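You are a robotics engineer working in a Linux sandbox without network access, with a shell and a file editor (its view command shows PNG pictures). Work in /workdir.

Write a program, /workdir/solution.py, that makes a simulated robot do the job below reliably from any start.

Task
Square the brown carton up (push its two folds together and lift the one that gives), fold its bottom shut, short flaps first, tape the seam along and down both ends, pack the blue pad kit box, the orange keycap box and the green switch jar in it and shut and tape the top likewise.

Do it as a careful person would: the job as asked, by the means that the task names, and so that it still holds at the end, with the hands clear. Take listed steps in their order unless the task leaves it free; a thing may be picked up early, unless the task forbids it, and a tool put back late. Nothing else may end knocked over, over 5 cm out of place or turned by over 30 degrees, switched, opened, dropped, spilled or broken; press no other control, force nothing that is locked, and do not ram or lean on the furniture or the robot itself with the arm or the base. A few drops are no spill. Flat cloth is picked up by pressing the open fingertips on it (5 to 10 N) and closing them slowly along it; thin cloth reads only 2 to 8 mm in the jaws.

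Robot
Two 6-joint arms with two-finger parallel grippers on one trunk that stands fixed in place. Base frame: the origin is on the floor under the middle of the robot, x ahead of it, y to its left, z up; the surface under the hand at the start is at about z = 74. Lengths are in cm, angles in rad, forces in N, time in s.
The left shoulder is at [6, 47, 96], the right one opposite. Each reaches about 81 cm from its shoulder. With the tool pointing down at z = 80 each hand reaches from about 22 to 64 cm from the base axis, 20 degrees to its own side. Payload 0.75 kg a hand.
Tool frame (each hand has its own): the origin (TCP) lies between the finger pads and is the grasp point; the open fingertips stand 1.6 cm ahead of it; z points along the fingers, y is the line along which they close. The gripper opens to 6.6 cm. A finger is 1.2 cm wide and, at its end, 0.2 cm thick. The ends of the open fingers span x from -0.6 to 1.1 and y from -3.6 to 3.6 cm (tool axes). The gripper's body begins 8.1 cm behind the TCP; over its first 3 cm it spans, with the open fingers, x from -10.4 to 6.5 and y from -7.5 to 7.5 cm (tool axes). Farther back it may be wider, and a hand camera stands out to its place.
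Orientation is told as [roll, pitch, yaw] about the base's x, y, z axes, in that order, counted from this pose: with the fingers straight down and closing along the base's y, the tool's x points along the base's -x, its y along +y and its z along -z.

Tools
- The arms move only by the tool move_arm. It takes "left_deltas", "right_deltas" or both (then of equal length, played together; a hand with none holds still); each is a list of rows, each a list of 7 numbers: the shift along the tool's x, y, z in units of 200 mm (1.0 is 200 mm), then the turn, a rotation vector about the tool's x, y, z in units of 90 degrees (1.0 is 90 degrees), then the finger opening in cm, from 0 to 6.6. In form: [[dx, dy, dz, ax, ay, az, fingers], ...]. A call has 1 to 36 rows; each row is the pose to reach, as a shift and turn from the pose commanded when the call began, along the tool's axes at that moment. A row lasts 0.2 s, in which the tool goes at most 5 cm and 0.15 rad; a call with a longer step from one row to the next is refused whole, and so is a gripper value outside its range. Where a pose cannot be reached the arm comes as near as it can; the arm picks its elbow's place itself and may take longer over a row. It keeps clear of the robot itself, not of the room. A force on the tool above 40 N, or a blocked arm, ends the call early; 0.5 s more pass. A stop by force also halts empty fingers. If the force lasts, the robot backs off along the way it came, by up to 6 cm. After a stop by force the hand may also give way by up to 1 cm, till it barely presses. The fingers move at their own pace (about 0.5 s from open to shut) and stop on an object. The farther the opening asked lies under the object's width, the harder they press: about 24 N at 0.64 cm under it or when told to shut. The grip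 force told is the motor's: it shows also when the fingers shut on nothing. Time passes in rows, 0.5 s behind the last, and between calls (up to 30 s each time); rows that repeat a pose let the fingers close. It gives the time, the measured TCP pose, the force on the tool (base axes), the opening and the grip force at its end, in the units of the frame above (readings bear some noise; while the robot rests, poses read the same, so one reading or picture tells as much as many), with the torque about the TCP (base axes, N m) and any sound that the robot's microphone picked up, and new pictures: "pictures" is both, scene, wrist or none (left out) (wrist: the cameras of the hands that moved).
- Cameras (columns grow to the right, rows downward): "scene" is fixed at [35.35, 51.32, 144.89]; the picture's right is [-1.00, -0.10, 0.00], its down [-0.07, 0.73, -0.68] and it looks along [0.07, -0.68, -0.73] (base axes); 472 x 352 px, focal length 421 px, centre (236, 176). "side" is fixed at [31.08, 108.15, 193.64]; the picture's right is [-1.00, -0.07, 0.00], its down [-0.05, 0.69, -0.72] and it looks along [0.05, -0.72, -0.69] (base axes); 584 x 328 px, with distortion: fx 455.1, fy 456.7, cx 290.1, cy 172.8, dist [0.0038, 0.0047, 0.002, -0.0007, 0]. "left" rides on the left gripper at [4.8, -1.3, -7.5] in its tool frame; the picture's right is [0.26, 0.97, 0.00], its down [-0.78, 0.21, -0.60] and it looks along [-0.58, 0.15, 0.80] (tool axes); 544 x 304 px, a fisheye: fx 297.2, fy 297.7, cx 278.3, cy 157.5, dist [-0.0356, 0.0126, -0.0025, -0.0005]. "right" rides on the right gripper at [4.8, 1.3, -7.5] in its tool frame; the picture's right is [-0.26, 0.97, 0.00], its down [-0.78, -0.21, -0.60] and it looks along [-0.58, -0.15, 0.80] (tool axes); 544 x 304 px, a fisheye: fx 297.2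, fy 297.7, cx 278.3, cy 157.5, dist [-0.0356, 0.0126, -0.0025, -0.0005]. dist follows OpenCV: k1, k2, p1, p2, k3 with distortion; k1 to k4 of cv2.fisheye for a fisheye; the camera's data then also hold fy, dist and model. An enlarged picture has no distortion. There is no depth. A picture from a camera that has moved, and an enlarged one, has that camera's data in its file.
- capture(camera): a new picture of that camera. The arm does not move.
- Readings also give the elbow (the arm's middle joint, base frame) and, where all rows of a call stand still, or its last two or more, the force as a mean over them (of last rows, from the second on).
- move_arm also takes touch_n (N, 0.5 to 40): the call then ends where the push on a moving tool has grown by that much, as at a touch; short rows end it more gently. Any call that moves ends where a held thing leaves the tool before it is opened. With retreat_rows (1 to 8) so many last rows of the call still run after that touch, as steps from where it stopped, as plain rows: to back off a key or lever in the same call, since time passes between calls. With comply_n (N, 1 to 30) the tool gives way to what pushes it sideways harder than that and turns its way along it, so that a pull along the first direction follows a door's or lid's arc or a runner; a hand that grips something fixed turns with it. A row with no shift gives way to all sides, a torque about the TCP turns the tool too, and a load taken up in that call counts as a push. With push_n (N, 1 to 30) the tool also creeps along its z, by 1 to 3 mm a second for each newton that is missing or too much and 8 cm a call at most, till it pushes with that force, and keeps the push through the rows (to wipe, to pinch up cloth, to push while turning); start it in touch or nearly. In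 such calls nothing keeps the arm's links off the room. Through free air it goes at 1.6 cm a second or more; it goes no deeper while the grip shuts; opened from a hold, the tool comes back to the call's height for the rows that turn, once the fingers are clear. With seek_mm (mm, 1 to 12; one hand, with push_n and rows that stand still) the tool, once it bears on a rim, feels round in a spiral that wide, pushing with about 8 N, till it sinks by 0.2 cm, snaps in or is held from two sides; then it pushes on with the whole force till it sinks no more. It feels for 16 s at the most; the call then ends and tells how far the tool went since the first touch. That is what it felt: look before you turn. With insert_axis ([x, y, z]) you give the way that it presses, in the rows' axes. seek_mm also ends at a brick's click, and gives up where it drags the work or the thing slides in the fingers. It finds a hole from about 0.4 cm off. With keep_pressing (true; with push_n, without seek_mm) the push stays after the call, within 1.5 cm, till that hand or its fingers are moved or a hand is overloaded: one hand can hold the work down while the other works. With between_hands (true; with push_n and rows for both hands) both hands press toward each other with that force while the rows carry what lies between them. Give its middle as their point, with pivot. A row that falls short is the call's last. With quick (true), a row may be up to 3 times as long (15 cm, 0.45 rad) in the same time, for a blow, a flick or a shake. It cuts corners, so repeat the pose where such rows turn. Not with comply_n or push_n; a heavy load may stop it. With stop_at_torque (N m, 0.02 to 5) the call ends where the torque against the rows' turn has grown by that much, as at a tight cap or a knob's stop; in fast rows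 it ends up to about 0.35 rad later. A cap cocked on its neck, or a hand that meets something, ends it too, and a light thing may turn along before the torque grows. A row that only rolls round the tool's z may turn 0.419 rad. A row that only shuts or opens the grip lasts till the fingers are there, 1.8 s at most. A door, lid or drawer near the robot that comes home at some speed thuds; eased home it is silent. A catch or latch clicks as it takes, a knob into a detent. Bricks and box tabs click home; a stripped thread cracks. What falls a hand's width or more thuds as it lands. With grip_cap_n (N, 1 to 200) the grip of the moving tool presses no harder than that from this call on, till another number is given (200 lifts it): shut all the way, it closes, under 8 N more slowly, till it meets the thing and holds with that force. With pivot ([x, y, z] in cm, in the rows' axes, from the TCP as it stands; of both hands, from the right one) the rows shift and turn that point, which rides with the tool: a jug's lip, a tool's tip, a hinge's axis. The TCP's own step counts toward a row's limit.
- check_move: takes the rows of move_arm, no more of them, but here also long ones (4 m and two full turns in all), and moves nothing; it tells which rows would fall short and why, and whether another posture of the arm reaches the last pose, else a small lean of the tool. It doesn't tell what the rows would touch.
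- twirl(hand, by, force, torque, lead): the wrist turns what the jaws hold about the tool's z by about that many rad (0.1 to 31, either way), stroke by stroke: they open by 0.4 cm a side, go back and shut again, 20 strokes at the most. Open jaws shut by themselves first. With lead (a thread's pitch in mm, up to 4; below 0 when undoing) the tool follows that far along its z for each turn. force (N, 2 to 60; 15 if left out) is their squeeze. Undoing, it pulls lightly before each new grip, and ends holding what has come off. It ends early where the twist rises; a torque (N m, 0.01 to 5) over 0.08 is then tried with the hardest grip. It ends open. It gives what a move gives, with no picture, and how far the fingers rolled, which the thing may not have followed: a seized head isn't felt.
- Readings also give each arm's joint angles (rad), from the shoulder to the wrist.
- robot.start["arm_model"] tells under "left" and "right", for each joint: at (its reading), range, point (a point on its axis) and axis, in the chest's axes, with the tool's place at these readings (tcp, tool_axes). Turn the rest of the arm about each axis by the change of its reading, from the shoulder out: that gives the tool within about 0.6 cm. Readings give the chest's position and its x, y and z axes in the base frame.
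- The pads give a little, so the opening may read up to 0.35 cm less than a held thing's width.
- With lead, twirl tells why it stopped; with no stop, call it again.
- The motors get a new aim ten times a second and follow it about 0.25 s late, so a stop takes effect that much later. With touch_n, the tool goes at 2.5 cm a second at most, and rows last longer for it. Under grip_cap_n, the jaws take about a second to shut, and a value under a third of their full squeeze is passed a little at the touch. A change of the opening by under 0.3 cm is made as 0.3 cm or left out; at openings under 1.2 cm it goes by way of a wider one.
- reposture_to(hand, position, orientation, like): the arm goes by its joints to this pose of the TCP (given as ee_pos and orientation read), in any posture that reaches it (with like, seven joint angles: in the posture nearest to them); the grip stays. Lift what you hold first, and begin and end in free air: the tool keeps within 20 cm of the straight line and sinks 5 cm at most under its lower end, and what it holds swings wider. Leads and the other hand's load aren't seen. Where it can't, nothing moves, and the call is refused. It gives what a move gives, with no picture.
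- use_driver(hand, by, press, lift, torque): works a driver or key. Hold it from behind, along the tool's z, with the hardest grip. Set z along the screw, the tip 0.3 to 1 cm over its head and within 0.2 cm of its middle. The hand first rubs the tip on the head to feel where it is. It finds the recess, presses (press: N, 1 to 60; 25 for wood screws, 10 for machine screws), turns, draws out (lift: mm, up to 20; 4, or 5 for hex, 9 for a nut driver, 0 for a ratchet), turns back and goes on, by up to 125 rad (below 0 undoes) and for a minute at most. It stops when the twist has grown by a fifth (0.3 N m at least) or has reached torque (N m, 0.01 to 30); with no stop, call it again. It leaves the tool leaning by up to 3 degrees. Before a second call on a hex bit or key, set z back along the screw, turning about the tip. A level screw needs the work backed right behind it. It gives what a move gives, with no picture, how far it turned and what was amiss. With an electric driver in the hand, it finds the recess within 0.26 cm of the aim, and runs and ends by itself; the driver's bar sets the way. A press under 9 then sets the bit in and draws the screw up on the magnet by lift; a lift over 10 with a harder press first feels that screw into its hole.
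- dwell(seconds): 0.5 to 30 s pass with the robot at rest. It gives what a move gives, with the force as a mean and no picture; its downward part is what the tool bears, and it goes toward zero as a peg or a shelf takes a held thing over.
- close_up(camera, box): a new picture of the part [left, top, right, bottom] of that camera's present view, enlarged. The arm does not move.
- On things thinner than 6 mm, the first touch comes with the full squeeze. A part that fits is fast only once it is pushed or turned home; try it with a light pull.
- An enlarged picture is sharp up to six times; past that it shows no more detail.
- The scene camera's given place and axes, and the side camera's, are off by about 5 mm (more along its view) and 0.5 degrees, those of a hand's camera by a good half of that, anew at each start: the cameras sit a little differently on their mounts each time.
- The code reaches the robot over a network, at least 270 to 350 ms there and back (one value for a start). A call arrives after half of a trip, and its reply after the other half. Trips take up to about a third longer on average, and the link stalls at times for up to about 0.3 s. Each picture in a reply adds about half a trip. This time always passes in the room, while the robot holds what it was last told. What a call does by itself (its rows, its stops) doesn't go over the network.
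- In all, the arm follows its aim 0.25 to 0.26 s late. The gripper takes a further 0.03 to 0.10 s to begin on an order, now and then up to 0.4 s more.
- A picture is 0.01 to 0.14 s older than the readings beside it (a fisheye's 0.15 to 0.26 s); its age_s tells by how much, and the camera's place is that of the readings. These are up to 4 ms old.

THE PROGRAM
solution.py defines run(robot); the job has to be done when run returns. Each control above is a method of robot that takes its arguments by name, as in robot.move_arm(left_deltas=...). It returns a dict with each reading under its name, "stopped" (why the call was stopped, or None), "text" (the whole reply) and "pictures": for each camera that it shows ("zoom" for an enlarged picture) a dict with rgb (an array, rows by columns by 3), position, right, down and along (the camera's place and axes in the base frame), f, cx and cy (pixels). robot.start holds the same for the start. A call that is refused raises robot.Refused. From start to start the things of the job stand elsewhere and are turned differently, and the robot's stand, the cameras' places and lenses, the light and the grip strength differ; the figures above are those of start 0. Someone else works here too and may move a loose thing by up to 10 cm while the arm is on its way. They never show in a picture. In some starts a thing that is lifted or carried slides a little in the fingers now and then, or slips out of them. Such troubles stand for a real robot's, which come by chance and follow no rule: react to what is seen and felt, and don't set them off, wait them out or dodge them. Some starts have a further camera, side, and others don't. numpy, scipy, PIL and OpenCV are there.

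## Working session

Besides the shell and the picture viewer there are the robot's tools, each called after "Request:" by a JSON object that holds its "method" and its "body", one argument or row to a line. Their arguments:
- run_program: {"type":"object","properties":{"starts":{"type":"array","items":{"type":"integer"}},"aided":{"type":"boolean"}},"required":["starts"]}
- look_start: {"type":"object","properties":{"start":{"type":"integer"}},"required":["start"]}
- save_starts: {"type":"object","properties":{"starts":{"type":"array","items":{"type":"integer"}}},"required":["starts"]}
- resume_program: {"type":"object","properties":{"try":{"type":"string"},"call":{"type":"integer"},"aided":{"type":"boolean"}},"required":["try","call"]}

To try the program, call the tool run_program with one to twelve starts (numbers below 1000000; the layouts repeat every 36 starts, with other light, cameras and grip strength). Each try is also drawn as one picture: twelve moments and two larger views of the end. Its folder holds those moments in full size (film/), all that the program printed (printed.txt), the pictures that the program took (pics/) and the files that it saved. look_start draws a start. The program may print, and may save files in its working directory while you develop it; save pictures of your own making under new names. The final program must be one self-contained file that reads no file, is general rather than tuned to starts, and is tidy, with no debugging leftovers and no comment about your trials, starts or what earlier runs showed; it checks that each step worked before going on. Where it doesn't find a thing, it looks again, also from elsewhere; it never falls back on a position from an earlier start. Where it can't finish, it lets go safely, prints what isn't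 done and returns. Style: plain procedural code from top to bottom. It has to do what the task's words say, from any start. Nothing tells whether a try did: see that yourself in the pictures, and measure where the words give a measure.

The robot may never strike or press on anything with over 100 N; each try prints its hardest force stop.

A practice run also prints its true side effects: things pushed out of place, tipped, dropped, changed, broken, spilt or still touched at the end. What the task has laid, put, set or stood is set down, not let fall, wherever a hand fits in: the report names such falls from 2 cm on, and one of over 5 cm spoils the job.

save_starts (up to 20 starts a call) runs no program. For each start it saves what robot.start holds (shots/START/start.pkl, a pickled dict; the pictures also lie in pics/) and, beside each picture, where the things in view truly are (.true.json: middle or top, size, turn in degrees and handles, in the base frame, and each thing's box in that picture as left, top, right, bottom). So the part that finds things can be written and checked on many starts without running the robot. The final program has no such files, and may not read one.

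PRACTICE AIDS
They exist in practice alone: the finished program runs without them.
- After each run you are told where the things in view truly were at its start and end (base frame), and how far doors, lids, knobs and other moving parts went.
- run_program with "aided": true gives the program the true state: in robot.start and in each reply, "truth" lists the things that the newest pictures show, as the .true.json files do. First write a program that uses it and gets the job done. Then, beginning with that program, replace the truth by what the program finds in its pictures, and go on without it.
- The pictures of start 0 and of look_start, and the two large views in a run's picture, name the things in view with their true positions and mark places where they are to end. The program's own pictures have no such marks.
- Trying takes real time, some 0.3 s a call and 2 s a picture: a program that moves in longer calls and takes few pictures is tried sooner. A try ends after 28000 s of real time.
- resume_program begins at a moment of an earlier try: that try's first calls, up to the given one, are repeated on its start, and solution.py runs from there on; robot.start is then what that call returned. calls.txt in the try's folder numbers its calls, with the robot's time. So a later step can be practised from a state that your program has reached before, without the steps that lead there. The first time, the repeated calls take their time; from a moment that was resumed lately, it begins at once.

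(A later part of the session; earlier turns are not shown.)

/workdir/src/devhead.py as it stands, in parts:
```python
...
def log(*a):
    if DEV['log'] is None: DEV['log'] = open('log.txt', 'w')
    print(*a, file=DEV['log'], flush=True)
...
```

View /workdir/v/m.png

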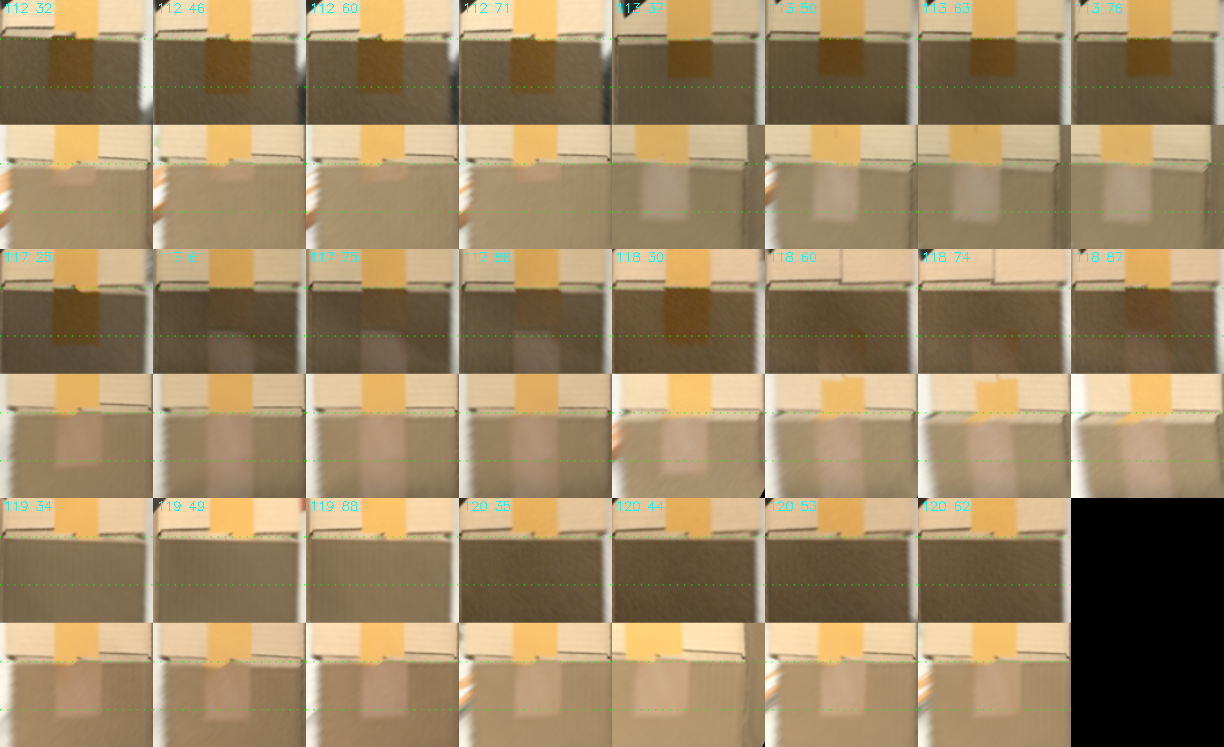

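```bash
cd /workdir; cat > snd.py <<'E'
import sys,glob,re
for f in sorted(glob.glob('/workdir/runs/'+sys.argv[1]+'/log.txt')):
    print('##',f.split('/')[-2]); s=''
    for l in open(f):
        m=re.match(r'\s+(hover|wall|on|along|near\w*) e=.*roller \[(.*?)\]',l)
        if m:
            v=m.group(2).split(); s+=f" {m.group(1)[:2]}({float(v[0]):.0f},{float(v[1]):.1f},{float(v[2]):.0f})" if m.group(1)!='hover' else ''
            if m.group(1)=='hover': n0=None
        elif 'heard' in l:
            n=int(l.split()[1]); n0=n0 or n if 'n0' in dir() else n; s+=f" {n-n0}:"+''.join(w.strip()[0].upper() for w in l.split('heard:')[1].split(','))
        elif 'marks' in l:
            a=l.split('|'); print(s,'=>',''.join('#' if int(v)>6 else '.' for v in a[0].split()[2:]),min(map(int,a[1].split()))>6,''.join('#' if int(v)>6 else '.' for v in a[2].split())); s=''
E
python3 snd.py '069*'; sed -n 484,503p runs/069_start120/calls.txt | cut -c1-60
```

```text
## 069_start112
 wa(13,-0.3,-8) 0:RR on(11,0.7,1) 8:R al(6,-0.3,1) 12:RRRR al(-6,-1.1,1) 15:R 18:R ne(-13,0.8,-4) 21:R 24:R 27:S => #... True ####
 => #... True ####
 => #... True ####
 => #... True ####
 wa(13,0.3,-8) on(10,1.5,1) 0:RR al(4,1.0,1) 4:RRRR al(-8,0.6,1) 7:R ne(-13,1.9,-2) 19:S => .... True ####
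 wa(13,-0.8,-8) 0:RR 1:RR on(9,0.1,1) 9:R al(4,-0.6,1) 12:R 13:RRR al(-8,-1.0,1) 16:R ne(-13,1.4,-2) 28:S => .##. True ####
## 069_start113
 wa(13,-0.1,-8) 0:RR 1:RR on(13,-0.6,-1) 4:R on(10,0.1,1) 13:RR al(4,1.0,1) 17:RRRR al(-9,0.8,1) 20:R 23:R ne(-13,-1.5,-3) 33:S => .... True ####
 wa(13,0.1,-8) 0:RRR 1:R on(10,0.4,1) 9:RR al(4,0.7,1) 13:RRRR al(-9,1.0,1) 16:R ne(-12,2.7,-2) 26:S => #### True ###.
 wa(13,0.0,-8) 0:RR 1:R on(12,-0.1,0) on(10,0.1,1) 13:RR al(4,0.9,1) 17:RRRR al(-8,1.2,1) 20:R ne(-13,2.5,-2) 30:S => .### True ###.
 wa(13,0.2,-7) 0:RR 1:R on(10,0.8,1) 9:RR al(4,0.7,1) 13:RRRR al(-9,1.4,1) 16:R ne(-13,2.5,-1) 26:S => .... True ###.
 wa(13,0.4,-8) 0:RR 1:R on(12,-0.1,0) on(12,-0.1,0) on(12,-0.4,0) 13:S => .... True ###.
 wa(13,-0.7,-8) 0:RR 1:RR on(12,-0.9,-0) 4:R 5:R on(12,-0.9,-0) 8:R 9:R on(12,-1.0,-1) 13:S => #### True ####
## 069_start117
 wa(13,-0.2,-9) 0:RR 1:R on(11,0.5,1) on(10,0.3,1) 13:RR al(4,0.4,1) 17:RRRR al(-9,0.5,1) 23:R ne(-12,2.3,-5) 26:S 29:R 32:S => #### True ####
 wa(13,-0.8,-9) 0:RSRR 1:RR on(13,-0.3,-1) 4:R on(9,0.3,1) 13:RRR al(4,0.3,1) 17:RRRR al(-10,0.8,1) 23:R ne(-13,0.5,-4) 29:S => #### True ###.
 => #### True ###.
 wa(13,-0.6,-9) 0:R 1:RR on(13,-0.8,-2) 4:RR on(13,-0.7,-2) 8:R on(10,0.7,1) 13:S => #### True ####
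## 069_start118
 wa(13,0.4,-8) 0:RRR on(10,1.3,1) 9:RRR al(4,1.0,1) 13:RRRR al(-10,1.1,1) 19:R ne(-13,0.4,-5) 22:RR 25:RR 28:S => #### True ####
 0:R wa(13,-0.7,-9) 3:RSR 4:RRR on(12,-0.7,-2) 7:RR on(8,1.1,1) on(8,-0.4,1) 16:S => #### False ....
 => #### False ....
 wa(13,-1.0,-8) 0:RSRR 1:R on(12,0.2,0) 5:R on(9,0.4,1) 13:RR al(4,0.3,1) 17:RRRR al(-10,0.7,1) 23:R ne(-13,-0.6,-5) 26:RRR 32:S => #### True ####
## 069_start119
 wa(13,0.4,-8) 0:RR 1:R on(11,1.1,1) 5:R on(9,0.9,1) 13:RR al(4,0.6,1) 17:RRRR al(-9,0.4,1) ne(-12,1.0,-2) 31:S => #### True ....
 wa(13,0.3,-8) 0:R 1:R on(10,1.2,1) 9:RR al(4,1.0,1) 13:RRRR al(-8,0.8,1) 16:R ne(-12,3.0,-2) 28:S => #### True ....
 wa(13,0.1,-8) 0:RR 1:R on(11,1.0,1) on(11,0.5,1) on(9,0.4,1) 17:R al(4,0.2,1) 20:R 21:RRR al(-9,0.9,1) 24:R ne(-12,1.6,-1) 30:S wa(13,0.5,-8) 0:RR 1:R on(8,0.6,1) 9:RR al(2,0.4,1) 13:RRRR al(-10,0.5,1) ne(-13,1.2,-3) 28:S wa(13,0.9,-8) 0:RR 1:R on(10,1.4,1) 9:RRR al(4,1.1,1) 13:RRRR al(-9,1.3,1) ne(-13,1.5,-2) 28:S 34:T => #### True ....
## 069_start120
 wa(13,-0.4,-9) 0:R 1:RR on(11,0.5,1) 5:R on(9,0.0,1) 13:RR al(4,0.1,1) 17:RRRR al(-9,0.6,1) ne(-13,1.6,-3) 32:S => #### True ....
 wa(13,-0.1,-7) 0:RR 1:R on(10,0.5,1) 9:RR al(4,0.5,1) 12:R 13:RRR al(-9,1.0,1) 16:R ne(-12,2.8,-2) 26:S => .... True ....
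 wa(13,-0.6,-7) 0:RR 1:R on(11,0.3,1) on(11,0.1,1) on(11,0.1,1) 13:S => #### True ....
 wa(13,-0.1,-8) 0:RR 1:R on(11,0.7,1) on(10,0.3,1) 13:RR al(4,0.5,1) 16:R 17:RRR al(-9,1.2,1) 20:R ne(-13,2.6,-2) 32:S => #### True ....
 wa(13,0.1,-8) 0:RR 1:R on(11,1.0,1) on(11,0.9,1) on(11,0.9,1) 13:S => #### True ....
 wa(13,-0.4,-7) 0:RR on(11,0.0,1) on(11,0.0,1) on(11,1.0,1) 12:S => #### True ....
484 785.1 s capture
485 790.4 s move_arm
486 797.5 s move_arm
487 797.9 s capture
488 798.4 s capture
489 805.8 s move_arm
490 812.4 s move_arm
491 815.3 s move_arm
492 819.0 s move_arm
493 819.4 s capture
494 819.9 s capture
495 828.0 s move_arm
496 831.5 s move_arm
497 835.2 s move_arm
498 843.1 s move_arm
499 845.8 s move_arm
500 848.7 s move_arm
501 851.0 s move_arm
502 854.7 s move_arm
503 862.9 s move_arm
```

```bash
cd /workdir; grep -hE '^ *(squeeze|turned)' runs/069_start11[378]/log.txt | sed -E 's/(ba|fr|le|ri)[BTW]=-?[0-9]+ //g; s/ +/ /g' | cut -c1-120; grep -A4 flipped runs/069_start113/log.txt | cut -c1-140; for s in 112 113 117 118 119 120; do echo -n "$s wall: "; grep -h '^  wall' runs/069_start$s/log.txt | sed -E 's/.*roller \[ *([-0-9.]+) +([-0-9.]+) +([-0-9.]+) +([-0-9.]+) +([-0-9.]+).*/(\1 \4 \5)/' | tr '\n' ' '; echo; done
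```

```text
 squeeze l p=[35. 8.1 84.8] err=[2.4 1.6 0.3] F=[ 1. 19. 21.] o=2.16 g=0.1
 squeeze r p=[ 27.3 -10.1 84.3] err=[-0.2 -0.9 0. ] F=[-11. -28. 8.] o=2.35 g=4.1
squeeze: t=2702 c=[31.1 -1. 86.6] az=159 w=[-0. -0. -1.] 
 turned l p=[37.9 7.8 83.7] err=[ 2. 2.4 -2. ] F=[ 6. 13. 1.] o=2.16 g=0.1
 turned r p=[ 32.4 -11.7 85.3] err=[-0.1 -0.9 -0.6] F=[ -2. -12. 6.] o=2.24 g=0.0
turned: t=2715 c=[36.7 -2.1 87.6] az=169 w=[-0. 0.1 -1. ] 
 squeeze l p=[40.1 2.7 84.3] err=[ 0.9 0.8 -0.1] F=[-7. 11. 5.] o=2.19 g=0.0
 squeeze r p=[ 36.7 -15. 84.2] err=[ 0.6 -0.7 -0. ] F=[ -4. -10. 7.] o=2.18 g=0.8
squeeze: t=747 c=[38.2 -5.4 86.6] az=168 w=[-0. -0. -1.] 
 turned l p=[37.3 6.6 85.4] err=[ 1.5 1.3 -0.3] F=[5. 6. 0.] o=2.23 g=0.4
 turned r p=[ 33. -11.4 85.6] err=[ 0.6 -0.6 -0.3] F=[-0. -7. 3.] o=2.16 g=0.0
turned: t=760 c=[36.4 -2.1 83.1] az=-29 w=[ 0. -0.1 1. ] 
 squeeze l p=[38.8 3.8 84.6] err=[1.2 0.9 0.2] F=[-6. 16. 7.] o=2.19 g=0.0
 squeeze r p=[ 35.7 -14.4 84.3] err=[ 0.8 -1.1 0. ] F=[ -9. -14. 8.] o=2.14 g=0.1
squeeze: t=770 c=[37.1 -5.5 86.6] az=170 w=[-0. -0. -1.] 
 turned l p=[37.2 6.4 85.5] err=[ 1.4 1. -0.2] F=[4. 7. 0.] o=2.23 g=0.4
 turned r p=[ 33.3 -11.7 85.8] err=[ 0.9 -0.9 -0.1] F=[ 1. -6. 3.] o=2.19 g=0.5
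turned: t=783 c=[35.8 -2.9 83.1] az=-9 w=[ 0. -0.1 1. ] 
== flipped call 1520 t=2721
  #101 standing [ 36.2  -1.9 -12.1  90.8   0.   -3.3  -0.2  -1.5] share 0.72
       err [ -0.4  -0.2  -1.1   1.5 -89.8 -93.1 -90.  -91.6] w [-0. -0. -1.]
placed? [1.2 0.6 0. ] 2
  STOPPED 1533 stopped in row 1 (left hand): the force on the tool passed its limit at 46 N (the readings are from after the 
112 wall: (13. 0.2 15.4) (13.1 -0.1 15.4) (13.1 1.5 16.4) 
113 wall: (12.9 -0.6 15.8) (12.9 0.6 16.3) (13. 0.9 16.7) (13. 0.9 16.7) (12.9 -0.8 16.1) (13.1 -1.1 17.4) 
117 wall: (12.9 1.9 15.) (12.9 0.6 14.8) (13.1 -4. 17.2) 
118 wall: (12.8 -1.2 15.4) (12.6 -0.7 12.7) (12.6 1.2 13.5) 
119 wall: (13.1 0.6 15.5) (13.3 4.5 16.9) (13.1 1.1 15.) (13. 1. 14.) (13.2 1.8 15.6) 
120 wall: (13.1 -0.3 15.9) (13.1 1.3 15.9) (13.1 1. 17.) (12.9 0.2 15.2) (13. -0.1 15.7) (13. -0.5 16.5) 
```

View /workdir/runs/069_start112/film.png

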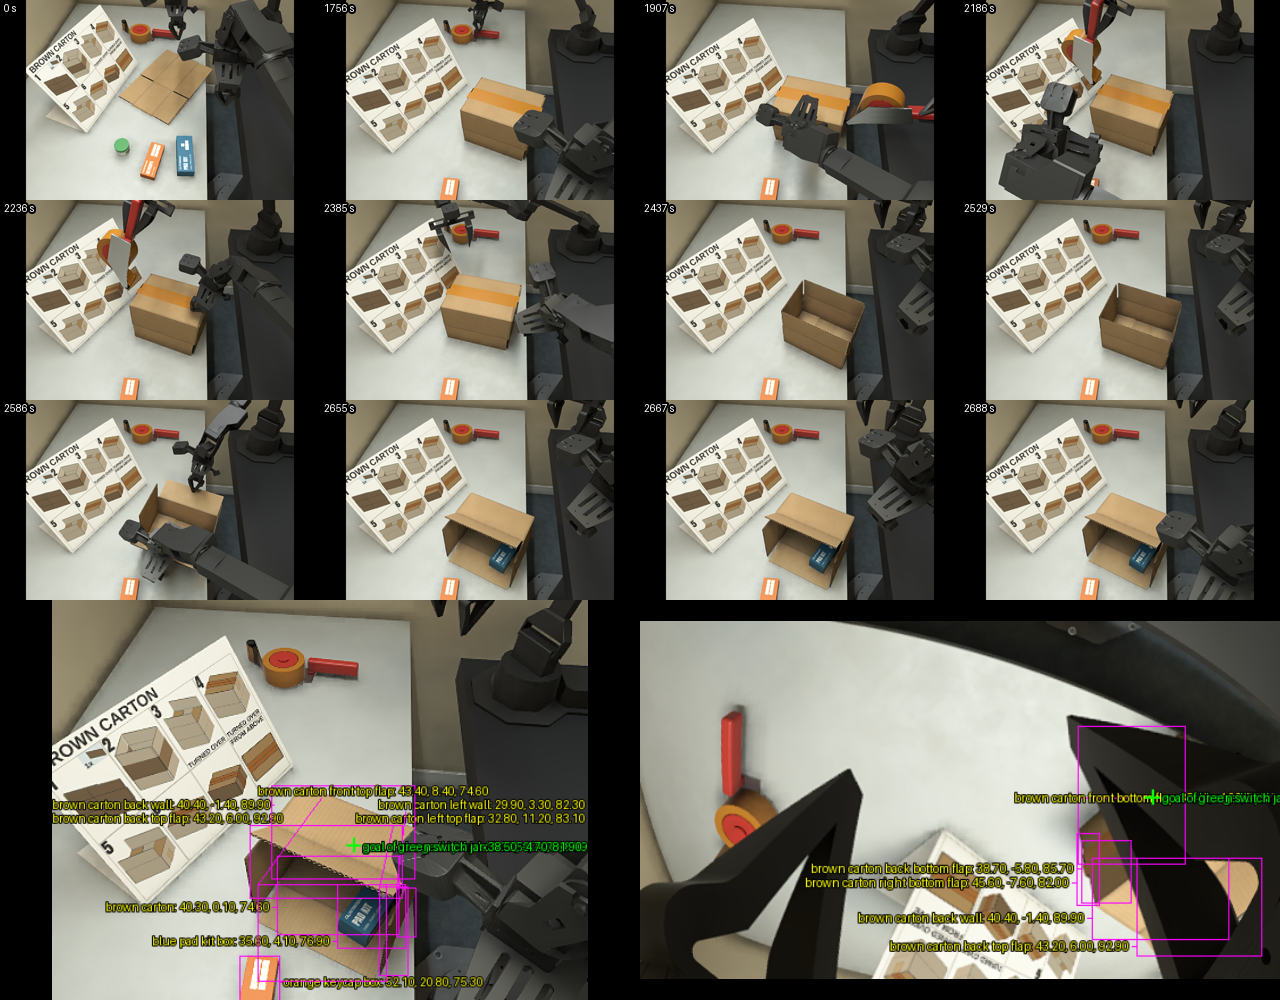

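```bash
cd /workdir; wc -l src/*.py; cat src/a_motion.py
```

```text
   293 src/a_motion.py
   287 src/b_find.py
   143 src/b_truth.py
   246 src/b_vision.py
   955 src/c_job.py
    38 src/d_main.py
    62 src/devhead.py
    21 src/t_probe.py
    30 src/t_x.py
  2075 total
import cv2
import numpy as np
from scipy.optimize import least_squares
from scipy.spatial import ConvexHull
from scipy.spatial.transform import Rotation as Rot

TABLE = 74.0
OPEN = 6.6
HANDS = ('left', 'right')
SIDE = {'left': 1, 'right': -1}
UP = np.array([0.0, 0.0, 1.0])
DOWN_AXES = np.diag([-1.0, 1.0, -1.0])
LAG = np.array([0.0045, 0.007, 0.008, 0.003, 0.002, 0.002])
LOW = np.array([-3.05, -1.815, 0.035, -3.05, 0.0, -3.05])
HIGH = np.array([3.05, 1.22, 3.1, 3.05, 2.2, 3.05])
REACH = 58.5
HAND_HULL = np.array([(x, y, z) for x in (-6, -11.3) for y in (-2.2, 2.2) for z in (-9.5, -13.8)]
                     + [(x, y, z) for x in (-2, 2) for y in (-7.5, 7.5) for z in (-8.1, -11.3)]
                     + [(6.3, y, z) for y in (-2, 2) for z in (-7.3, -9.4)] + [(0, 0, 1.6)])
LENGTH, WIDTH, WALL, FLAP, BOARD, LID = 22.0, 15.0, 10.1, 7.7, 0.35, 1.0
ITEMS = {'blue pad kit box': (13.0, 5.4, 3.8), 'orange keycap box': (12.0, 4.8, 2.6), 'green switch jar': (5.0, 5.0, 4.5)}
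GUN_GRIP, GUN_ROLL, GUN_ROLLER = np.array([(-5.3, -1.75, 0), (3.55, 0.9, 0), (14.1, -5.0, 0)])
S = {}


class Failed(Exception):
    """A step that could not be done."""


def need(ok, what):
    if not ok:
        raise Failed(what)


# ---------------------------------------------------------------- geometry

def vec(*a):
    return np.array(a, float)


def unit(v):
    v = np.asarray(v, float)
    return v / np.linalg.norm(v)


def at(p, z):
    return vec(p[0], p[1], z)


def sin(deg):
    return np.sin(np.radians(deg))


def cos(deg):
    return np.cos(np.radians(deg))


def tan(deg):
    return np.tan(np.radians(deg))


def way(deg):
    return vec(cos(deg), sin(deg), 0)


def heading(v):
    return np.degrees(np.arctan2(v[1], v[0]))


def wrap(deg, period=360):
    return (deg + period / 2) % period - period / 2


def turn(axis, deg):
    return Rot.from_rotvec(unit(axis) * np.radians(deg)).as_matrix()


def axes(z, x):
    z = unit(z)
    y = unit(np.cross(z, x))
    return np.column_stack([np.cross(y, z), y, z])


def tip(p, r, g=None, y=0.0):
    """The way point that puts the fingers' end, y across from their middle, at p."""
    return p - r @ vec(0.4, y, 1.6), r, g


def blend(a, b, t):
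    return a[0] + t * (b[0] - a[0]), a[1] @ Rot.from_rotvec(t * Rot.from_matrix(a[1].T @ b[1]).as_rotvec()).as_matrix()


def gap(a, b):
    return np.linalg.norm(a[0] - b[0]), Rot.from_matrix(a[1].T @ b[1]).magnitude()


# ---------------------------------------------------------------- arms

def shoulder(hand):
    return vec(6, 47 * SIDE[hand], 96)


def forward(hand, q):
    """The tool's pose at these angles of waist, shoulder, elbow, forearm, wrist and tool."""
    base = Rot.from_euler('Z', -SIDE[hand] * q[0])
    fore = base * Rot.from_euler('Y', q[1] + q[2] - np.pi / 2)
    m = (fore * Rot.from_euler('XYX', [-SIDE[hand] * q[3], q[4], -SIDE[hand] * q[5]])).as_matrix()
    upper = (base * Rot.from_euler('Y', q[1] + 0.196)).apply(vec(0, 0, 30.58))
    return shoulder(hand) + upper + fore.apply(vec(30, 0, 0)) + 20 * m[:, 0], np.column_stack([-m[:, 2], m[:, 1], m[:, 0]])


def stretch(hand, p, r):
    return np.linalg.norm(p - 20 * r[:, 2] - shoulder(hand))


def joints(hand, p, r):
    w = p - 20 * r[:, 2] - shoulder(hand)
    az = np.arctan2(w[1], w[0])
    a, b = 30.58, 30.0
    d = min(np.linalg.norm(w), a + b - 1e-3)
    lean = np.pi / 2 - np.arcsin(unit(w)[2]) - np.arccos((a * a + d * d - b * b) / (2 * a * d))
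    bend = np.pi - np.arccos((a * a + b * b - d * d) / (2 * a * b))
    fore = Rot.from_euler('ZY', [az, lean + bend - np.pi / 2]).as_matrix()
    q = Rot.from_matrix(fore.T @ np.column_stack([r[:, 2], r[:, 1], -r[:, 0]])).as_euler('XYX')
    return vec(-SIDE[hand] * az, lean - 0.196, bend + 0.196, -SIDE[hand] * q[0], q[1], -SIDE[hand] * q[2])


def reachable(hand, p, r, margin=0.1):
    q, hull = joints(hand, p, r), p + HAND_HULL @ r.T
    off_platform = np.all((hull[:, 0] > 21) | (hull[:, 2] > 85))
    return bool(stretch(hand, p, r) <= REACH and off_platform and np.all((q > LOW + margin) & (q < HIGH - margin)))


def within_reach(hand, p, r):
    """The pose, leant toward the arm's shoulder as far as it has to be."""
    axis = np.cross(UP, shoulder(hand) - p)
    return next((p, turn(axis, lean) @ r) for lean in range(0, 41, 2) if stretch(hand, p, turn(axis, lean) @ r) < REACH or lean == 40)


def pose(hand):
    return reading(S['reply'], hand)


def reading(reply, hand):
    return vec(*reply[hand + '_ee_pos']), Rot.from_euler('xyz', reply[hand + '_orientation']).as_matrix() @ DOWN_AXES


def opening(hand):
    return S['reply'][hand + '_opening']


def lead(hand, p, r):
    """The command that brings the soft arm to this pose: each joint is led by the lag of its friction."""
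    q = joints(hand, p, r)
    S['sense'][hand] = np.clip(S['sense'][hand] + (q - joints(hand, *S['aim'][hand])) / 0.003, -1, 1)
    S['aim'][hand] = (p, r)
    a, b = forward(hand, q), forward(hand, q + LAG * S['sense'][hand] + S['bias'][hand])
    S['cmd'][hand] = (p + b[0] - a[0], b[1] @ a[1].T @ r)
    return S['cmd'][hand]


def move(left=None, right=None, step=3.0, spin=0.11, **options):
    """Plays way points (position, axes, opening; None keeps a value) in step; tells why it stopped, if it did."""
    paths = {h: p if isinstance(p, list) else [p] for h, p in zip(HANDS, (left, right)) if p is not None}
    rows = {h: [] for h in paths}
    last = {h: (*S['aim'][h], S['grip'][h]) for h in paths}
    for i in range(max(map(len, paths.values()))):
        goal = {}
        for h, path in paths.items():
            point = (*path[min(i, len(path) - 1)], None)
            goal[h] = tuple(last[h][k] if point[k] is None else point[k] for k in range(3))
        gaps = np.max([gap(last[h], goal[h]) for h in paths], axis=0)
        n = int(max(1, np.ceil(gaps[0] / step - 1e-6), np.ceil(gaps[1] / spin - 1e-6)))
        for h in paths:
            rows[h] += [(*blend(last[h], goal[h], k / n), goal[h][2]) for k in range(1, n + 1)]
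        last = goal
    for i in range(0, max(map(len, rows.values())), 36):
        deltas = {h + '_deltas': [] for h in paths}
        for h in paths:
            p0, r0 = S['cmd'][h]
            for p, r, S['grip'][h] in rows[h][i:i + 36]:
                before, goal = S['cmd'][h], lead(h, p, r)
                p, r = S['cmd'][h] = blend(before, goal, 1 / max(1, *(gap(before, goal) / vec(4.8, 0.146))))
                row = np.r_[r0.T @ (p - p0) / 20, Rot.from_matrix(r0.T @ r).as_rotvec() / (np.pi / 2), S['grip'][h]]
                deltas[h + '_deltas'].append(row.tolist())
        reply = S['reply'] = S['robot'].move_arm(**deltas, **options)
        if reply['stopped'] or 'out of reach' in reply['text']:
            for h in paths:
                S['aim'][h], S['sense'][h] = pose(h), np.zeros(6)
                lead(h, *pose(h))
            return reply['stopped'] or 'out of reach'
    return None


def shifted(hand, by, g=None):
    p, r = S['aim'][hand]
    return p + by, r, g


def fingers(g, hands, **options):
    move(**{h: [(None, None, g)] * 2 for h in hands}, **options)


def wait(seconds):
    while seconds > 0:
        S['reply'] = S['robot'].dwell(seconds=float(np.clip(seconds, 0.5, 30)))
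        seconds -= 30


def swing(hand, p, r, g=None):
    """A path through free air on which the joints turn evenly."""
    a, b = joints(hand, *S['aim'][hand]), joints(hand, p, r)
    return [(*forward(hand, a + t * (b - a)), g) for t in np.linspace(0, 1, 7)[1:]]


def travel(**goals):
    return move(**{h: swing(h, *goal) for h, goal in goals.items()}, step=3.8)


def reposture(hand, p, r):
    """Goes by the joints; afterwards the commanded pose is known exactly."""
    S['aim'][hand], S['sense'][hand] = (p, r), np.zeros(6)
    p, r = lead(hand, p, r)
    try:
        S['reply'] = S['robot'].reposture_to(hand=hand, position=p.tolist(), like=np.insert(joints(hand, p, r), 2, 0).tolist(),
                                             orientation=Rot.from_matrix(r @ DOWN_AXES).as_euler('xyz').tolist())
    except S['robot'].Refused:
        S['aim'][hand] = pose(hand)
        lead(hand, *pose(hand))


def settle(hands=HANDS):
    """In free air: trims each arm's sag until it rests where it is aimed."""
    for _ in range(3):
        off = [h for h in hands if gap(pose(h), S['aim'][h])[0] > 0.15]
        if not off:
            return
        for h in off:
            miss = np.clip(joints(h, *S['aim'][h]) - joints(h, *pose(h)), -0.015, 0.015) * vec(1, 1, 1, 0, 1, 0)
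            back = miss * S['sense'][h] < 0
            S['bias'][h] = np.clip(S['bias'][h] + np.where(back, 0.5, 0.9) * miss, -0.04, 0.04)
            S['sense'][h] = np.where(back & (abs(miss) > 0.002), np.sign(miss), S['sense'][h])
        move(**{h: (None, None) for h in off})


def held_up(hand):
    """How far the hand is kept above its aim."""
    return pose(hand)[0][2] - S['aim'][hand][0][2]


def bear_down(hands, press, most=3.5):
    """Lowers the hands in small steps until they no longer follow and are kept up by press; tells whether they are."""
    lag = dict.fromkeys(hands, 0.5)
    for _ in range(int(most / 0.25)):
        before = {h: pose(h)[0][2] for h in hands if held_up(h) - lag[h] < press}
        if not before or move(**{h: shifted(h, -0.25 * UP) for h in before}):
            return True
        lag.update({h: held_up(h) for h in before if before[h] - pose(h)[0][2] > 0.13})
    return False


def go_clear(**goals):
    """Lifts the hands above everything on the table and takes them, open, to these poses."""
    low = {h: within_reach(h, at(S['aim'][h][0], 104), S['aim'][h][1]) for h in goals if S['aim'][h][0][2] < 103}
    if low:
        move(**low)
    travel(**{h: (*goal, OPEN) for h, goal in goals.items()})
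    for h in goals:
        reposture(h, *goals[h])


def rest(*hands):
    go_clear(**{h: (vec(27, 30 * SIDE[h] - 3, 108), axes(-UP, way(150 * SIDE[h]))) for h in hands})


def look_pose(hand, eye, target):
    """The pose that has the hand's camera at eye, with the target between its open fingers."""
    place, lens = S['mount'][hand]
    r = axes(target - eye, -UP) @ axes(lens[:, 2] - 0.14 * lens[:, 1], vec(1, 0, 0)).T
    return eye - r @ place, r


def begin(robot):
    S.update(robot=robot, reply=robot.start, cmd={}, aim={}, grip={}, sense={}, mount={}, white={}, items={}, flaws=[])
    S['bias'] = dict.fromkeys(HANDS, vec(0, -0.002, -0.006, 0, 0, 0))
    S['error'] = dict.fromkeys(HANDS + ('scene',), np.zeros(6))
    S['doubt'] = dict.fromkeys(HANDS, vec(2.5, 2.5, 2.5, 0.4, 0.4, 0.4)) | {'scene': np.full(6, 0.3)}
    for h in HANDS:
        (p, r), picture = pose(h), robot.start['pictures'][h]
        S['mount'][h] = (r.T @ (picture['position'] - p), r.T @ np.column_stack([picture[k] for k in ('right', 'down', 'along')]))
    for h in HANDS:
        S['grip'][h] = float(np.clip(opening(h), 0, OPEN))
        reposture(h, pose(h)[0], DOWN_AXES)
```

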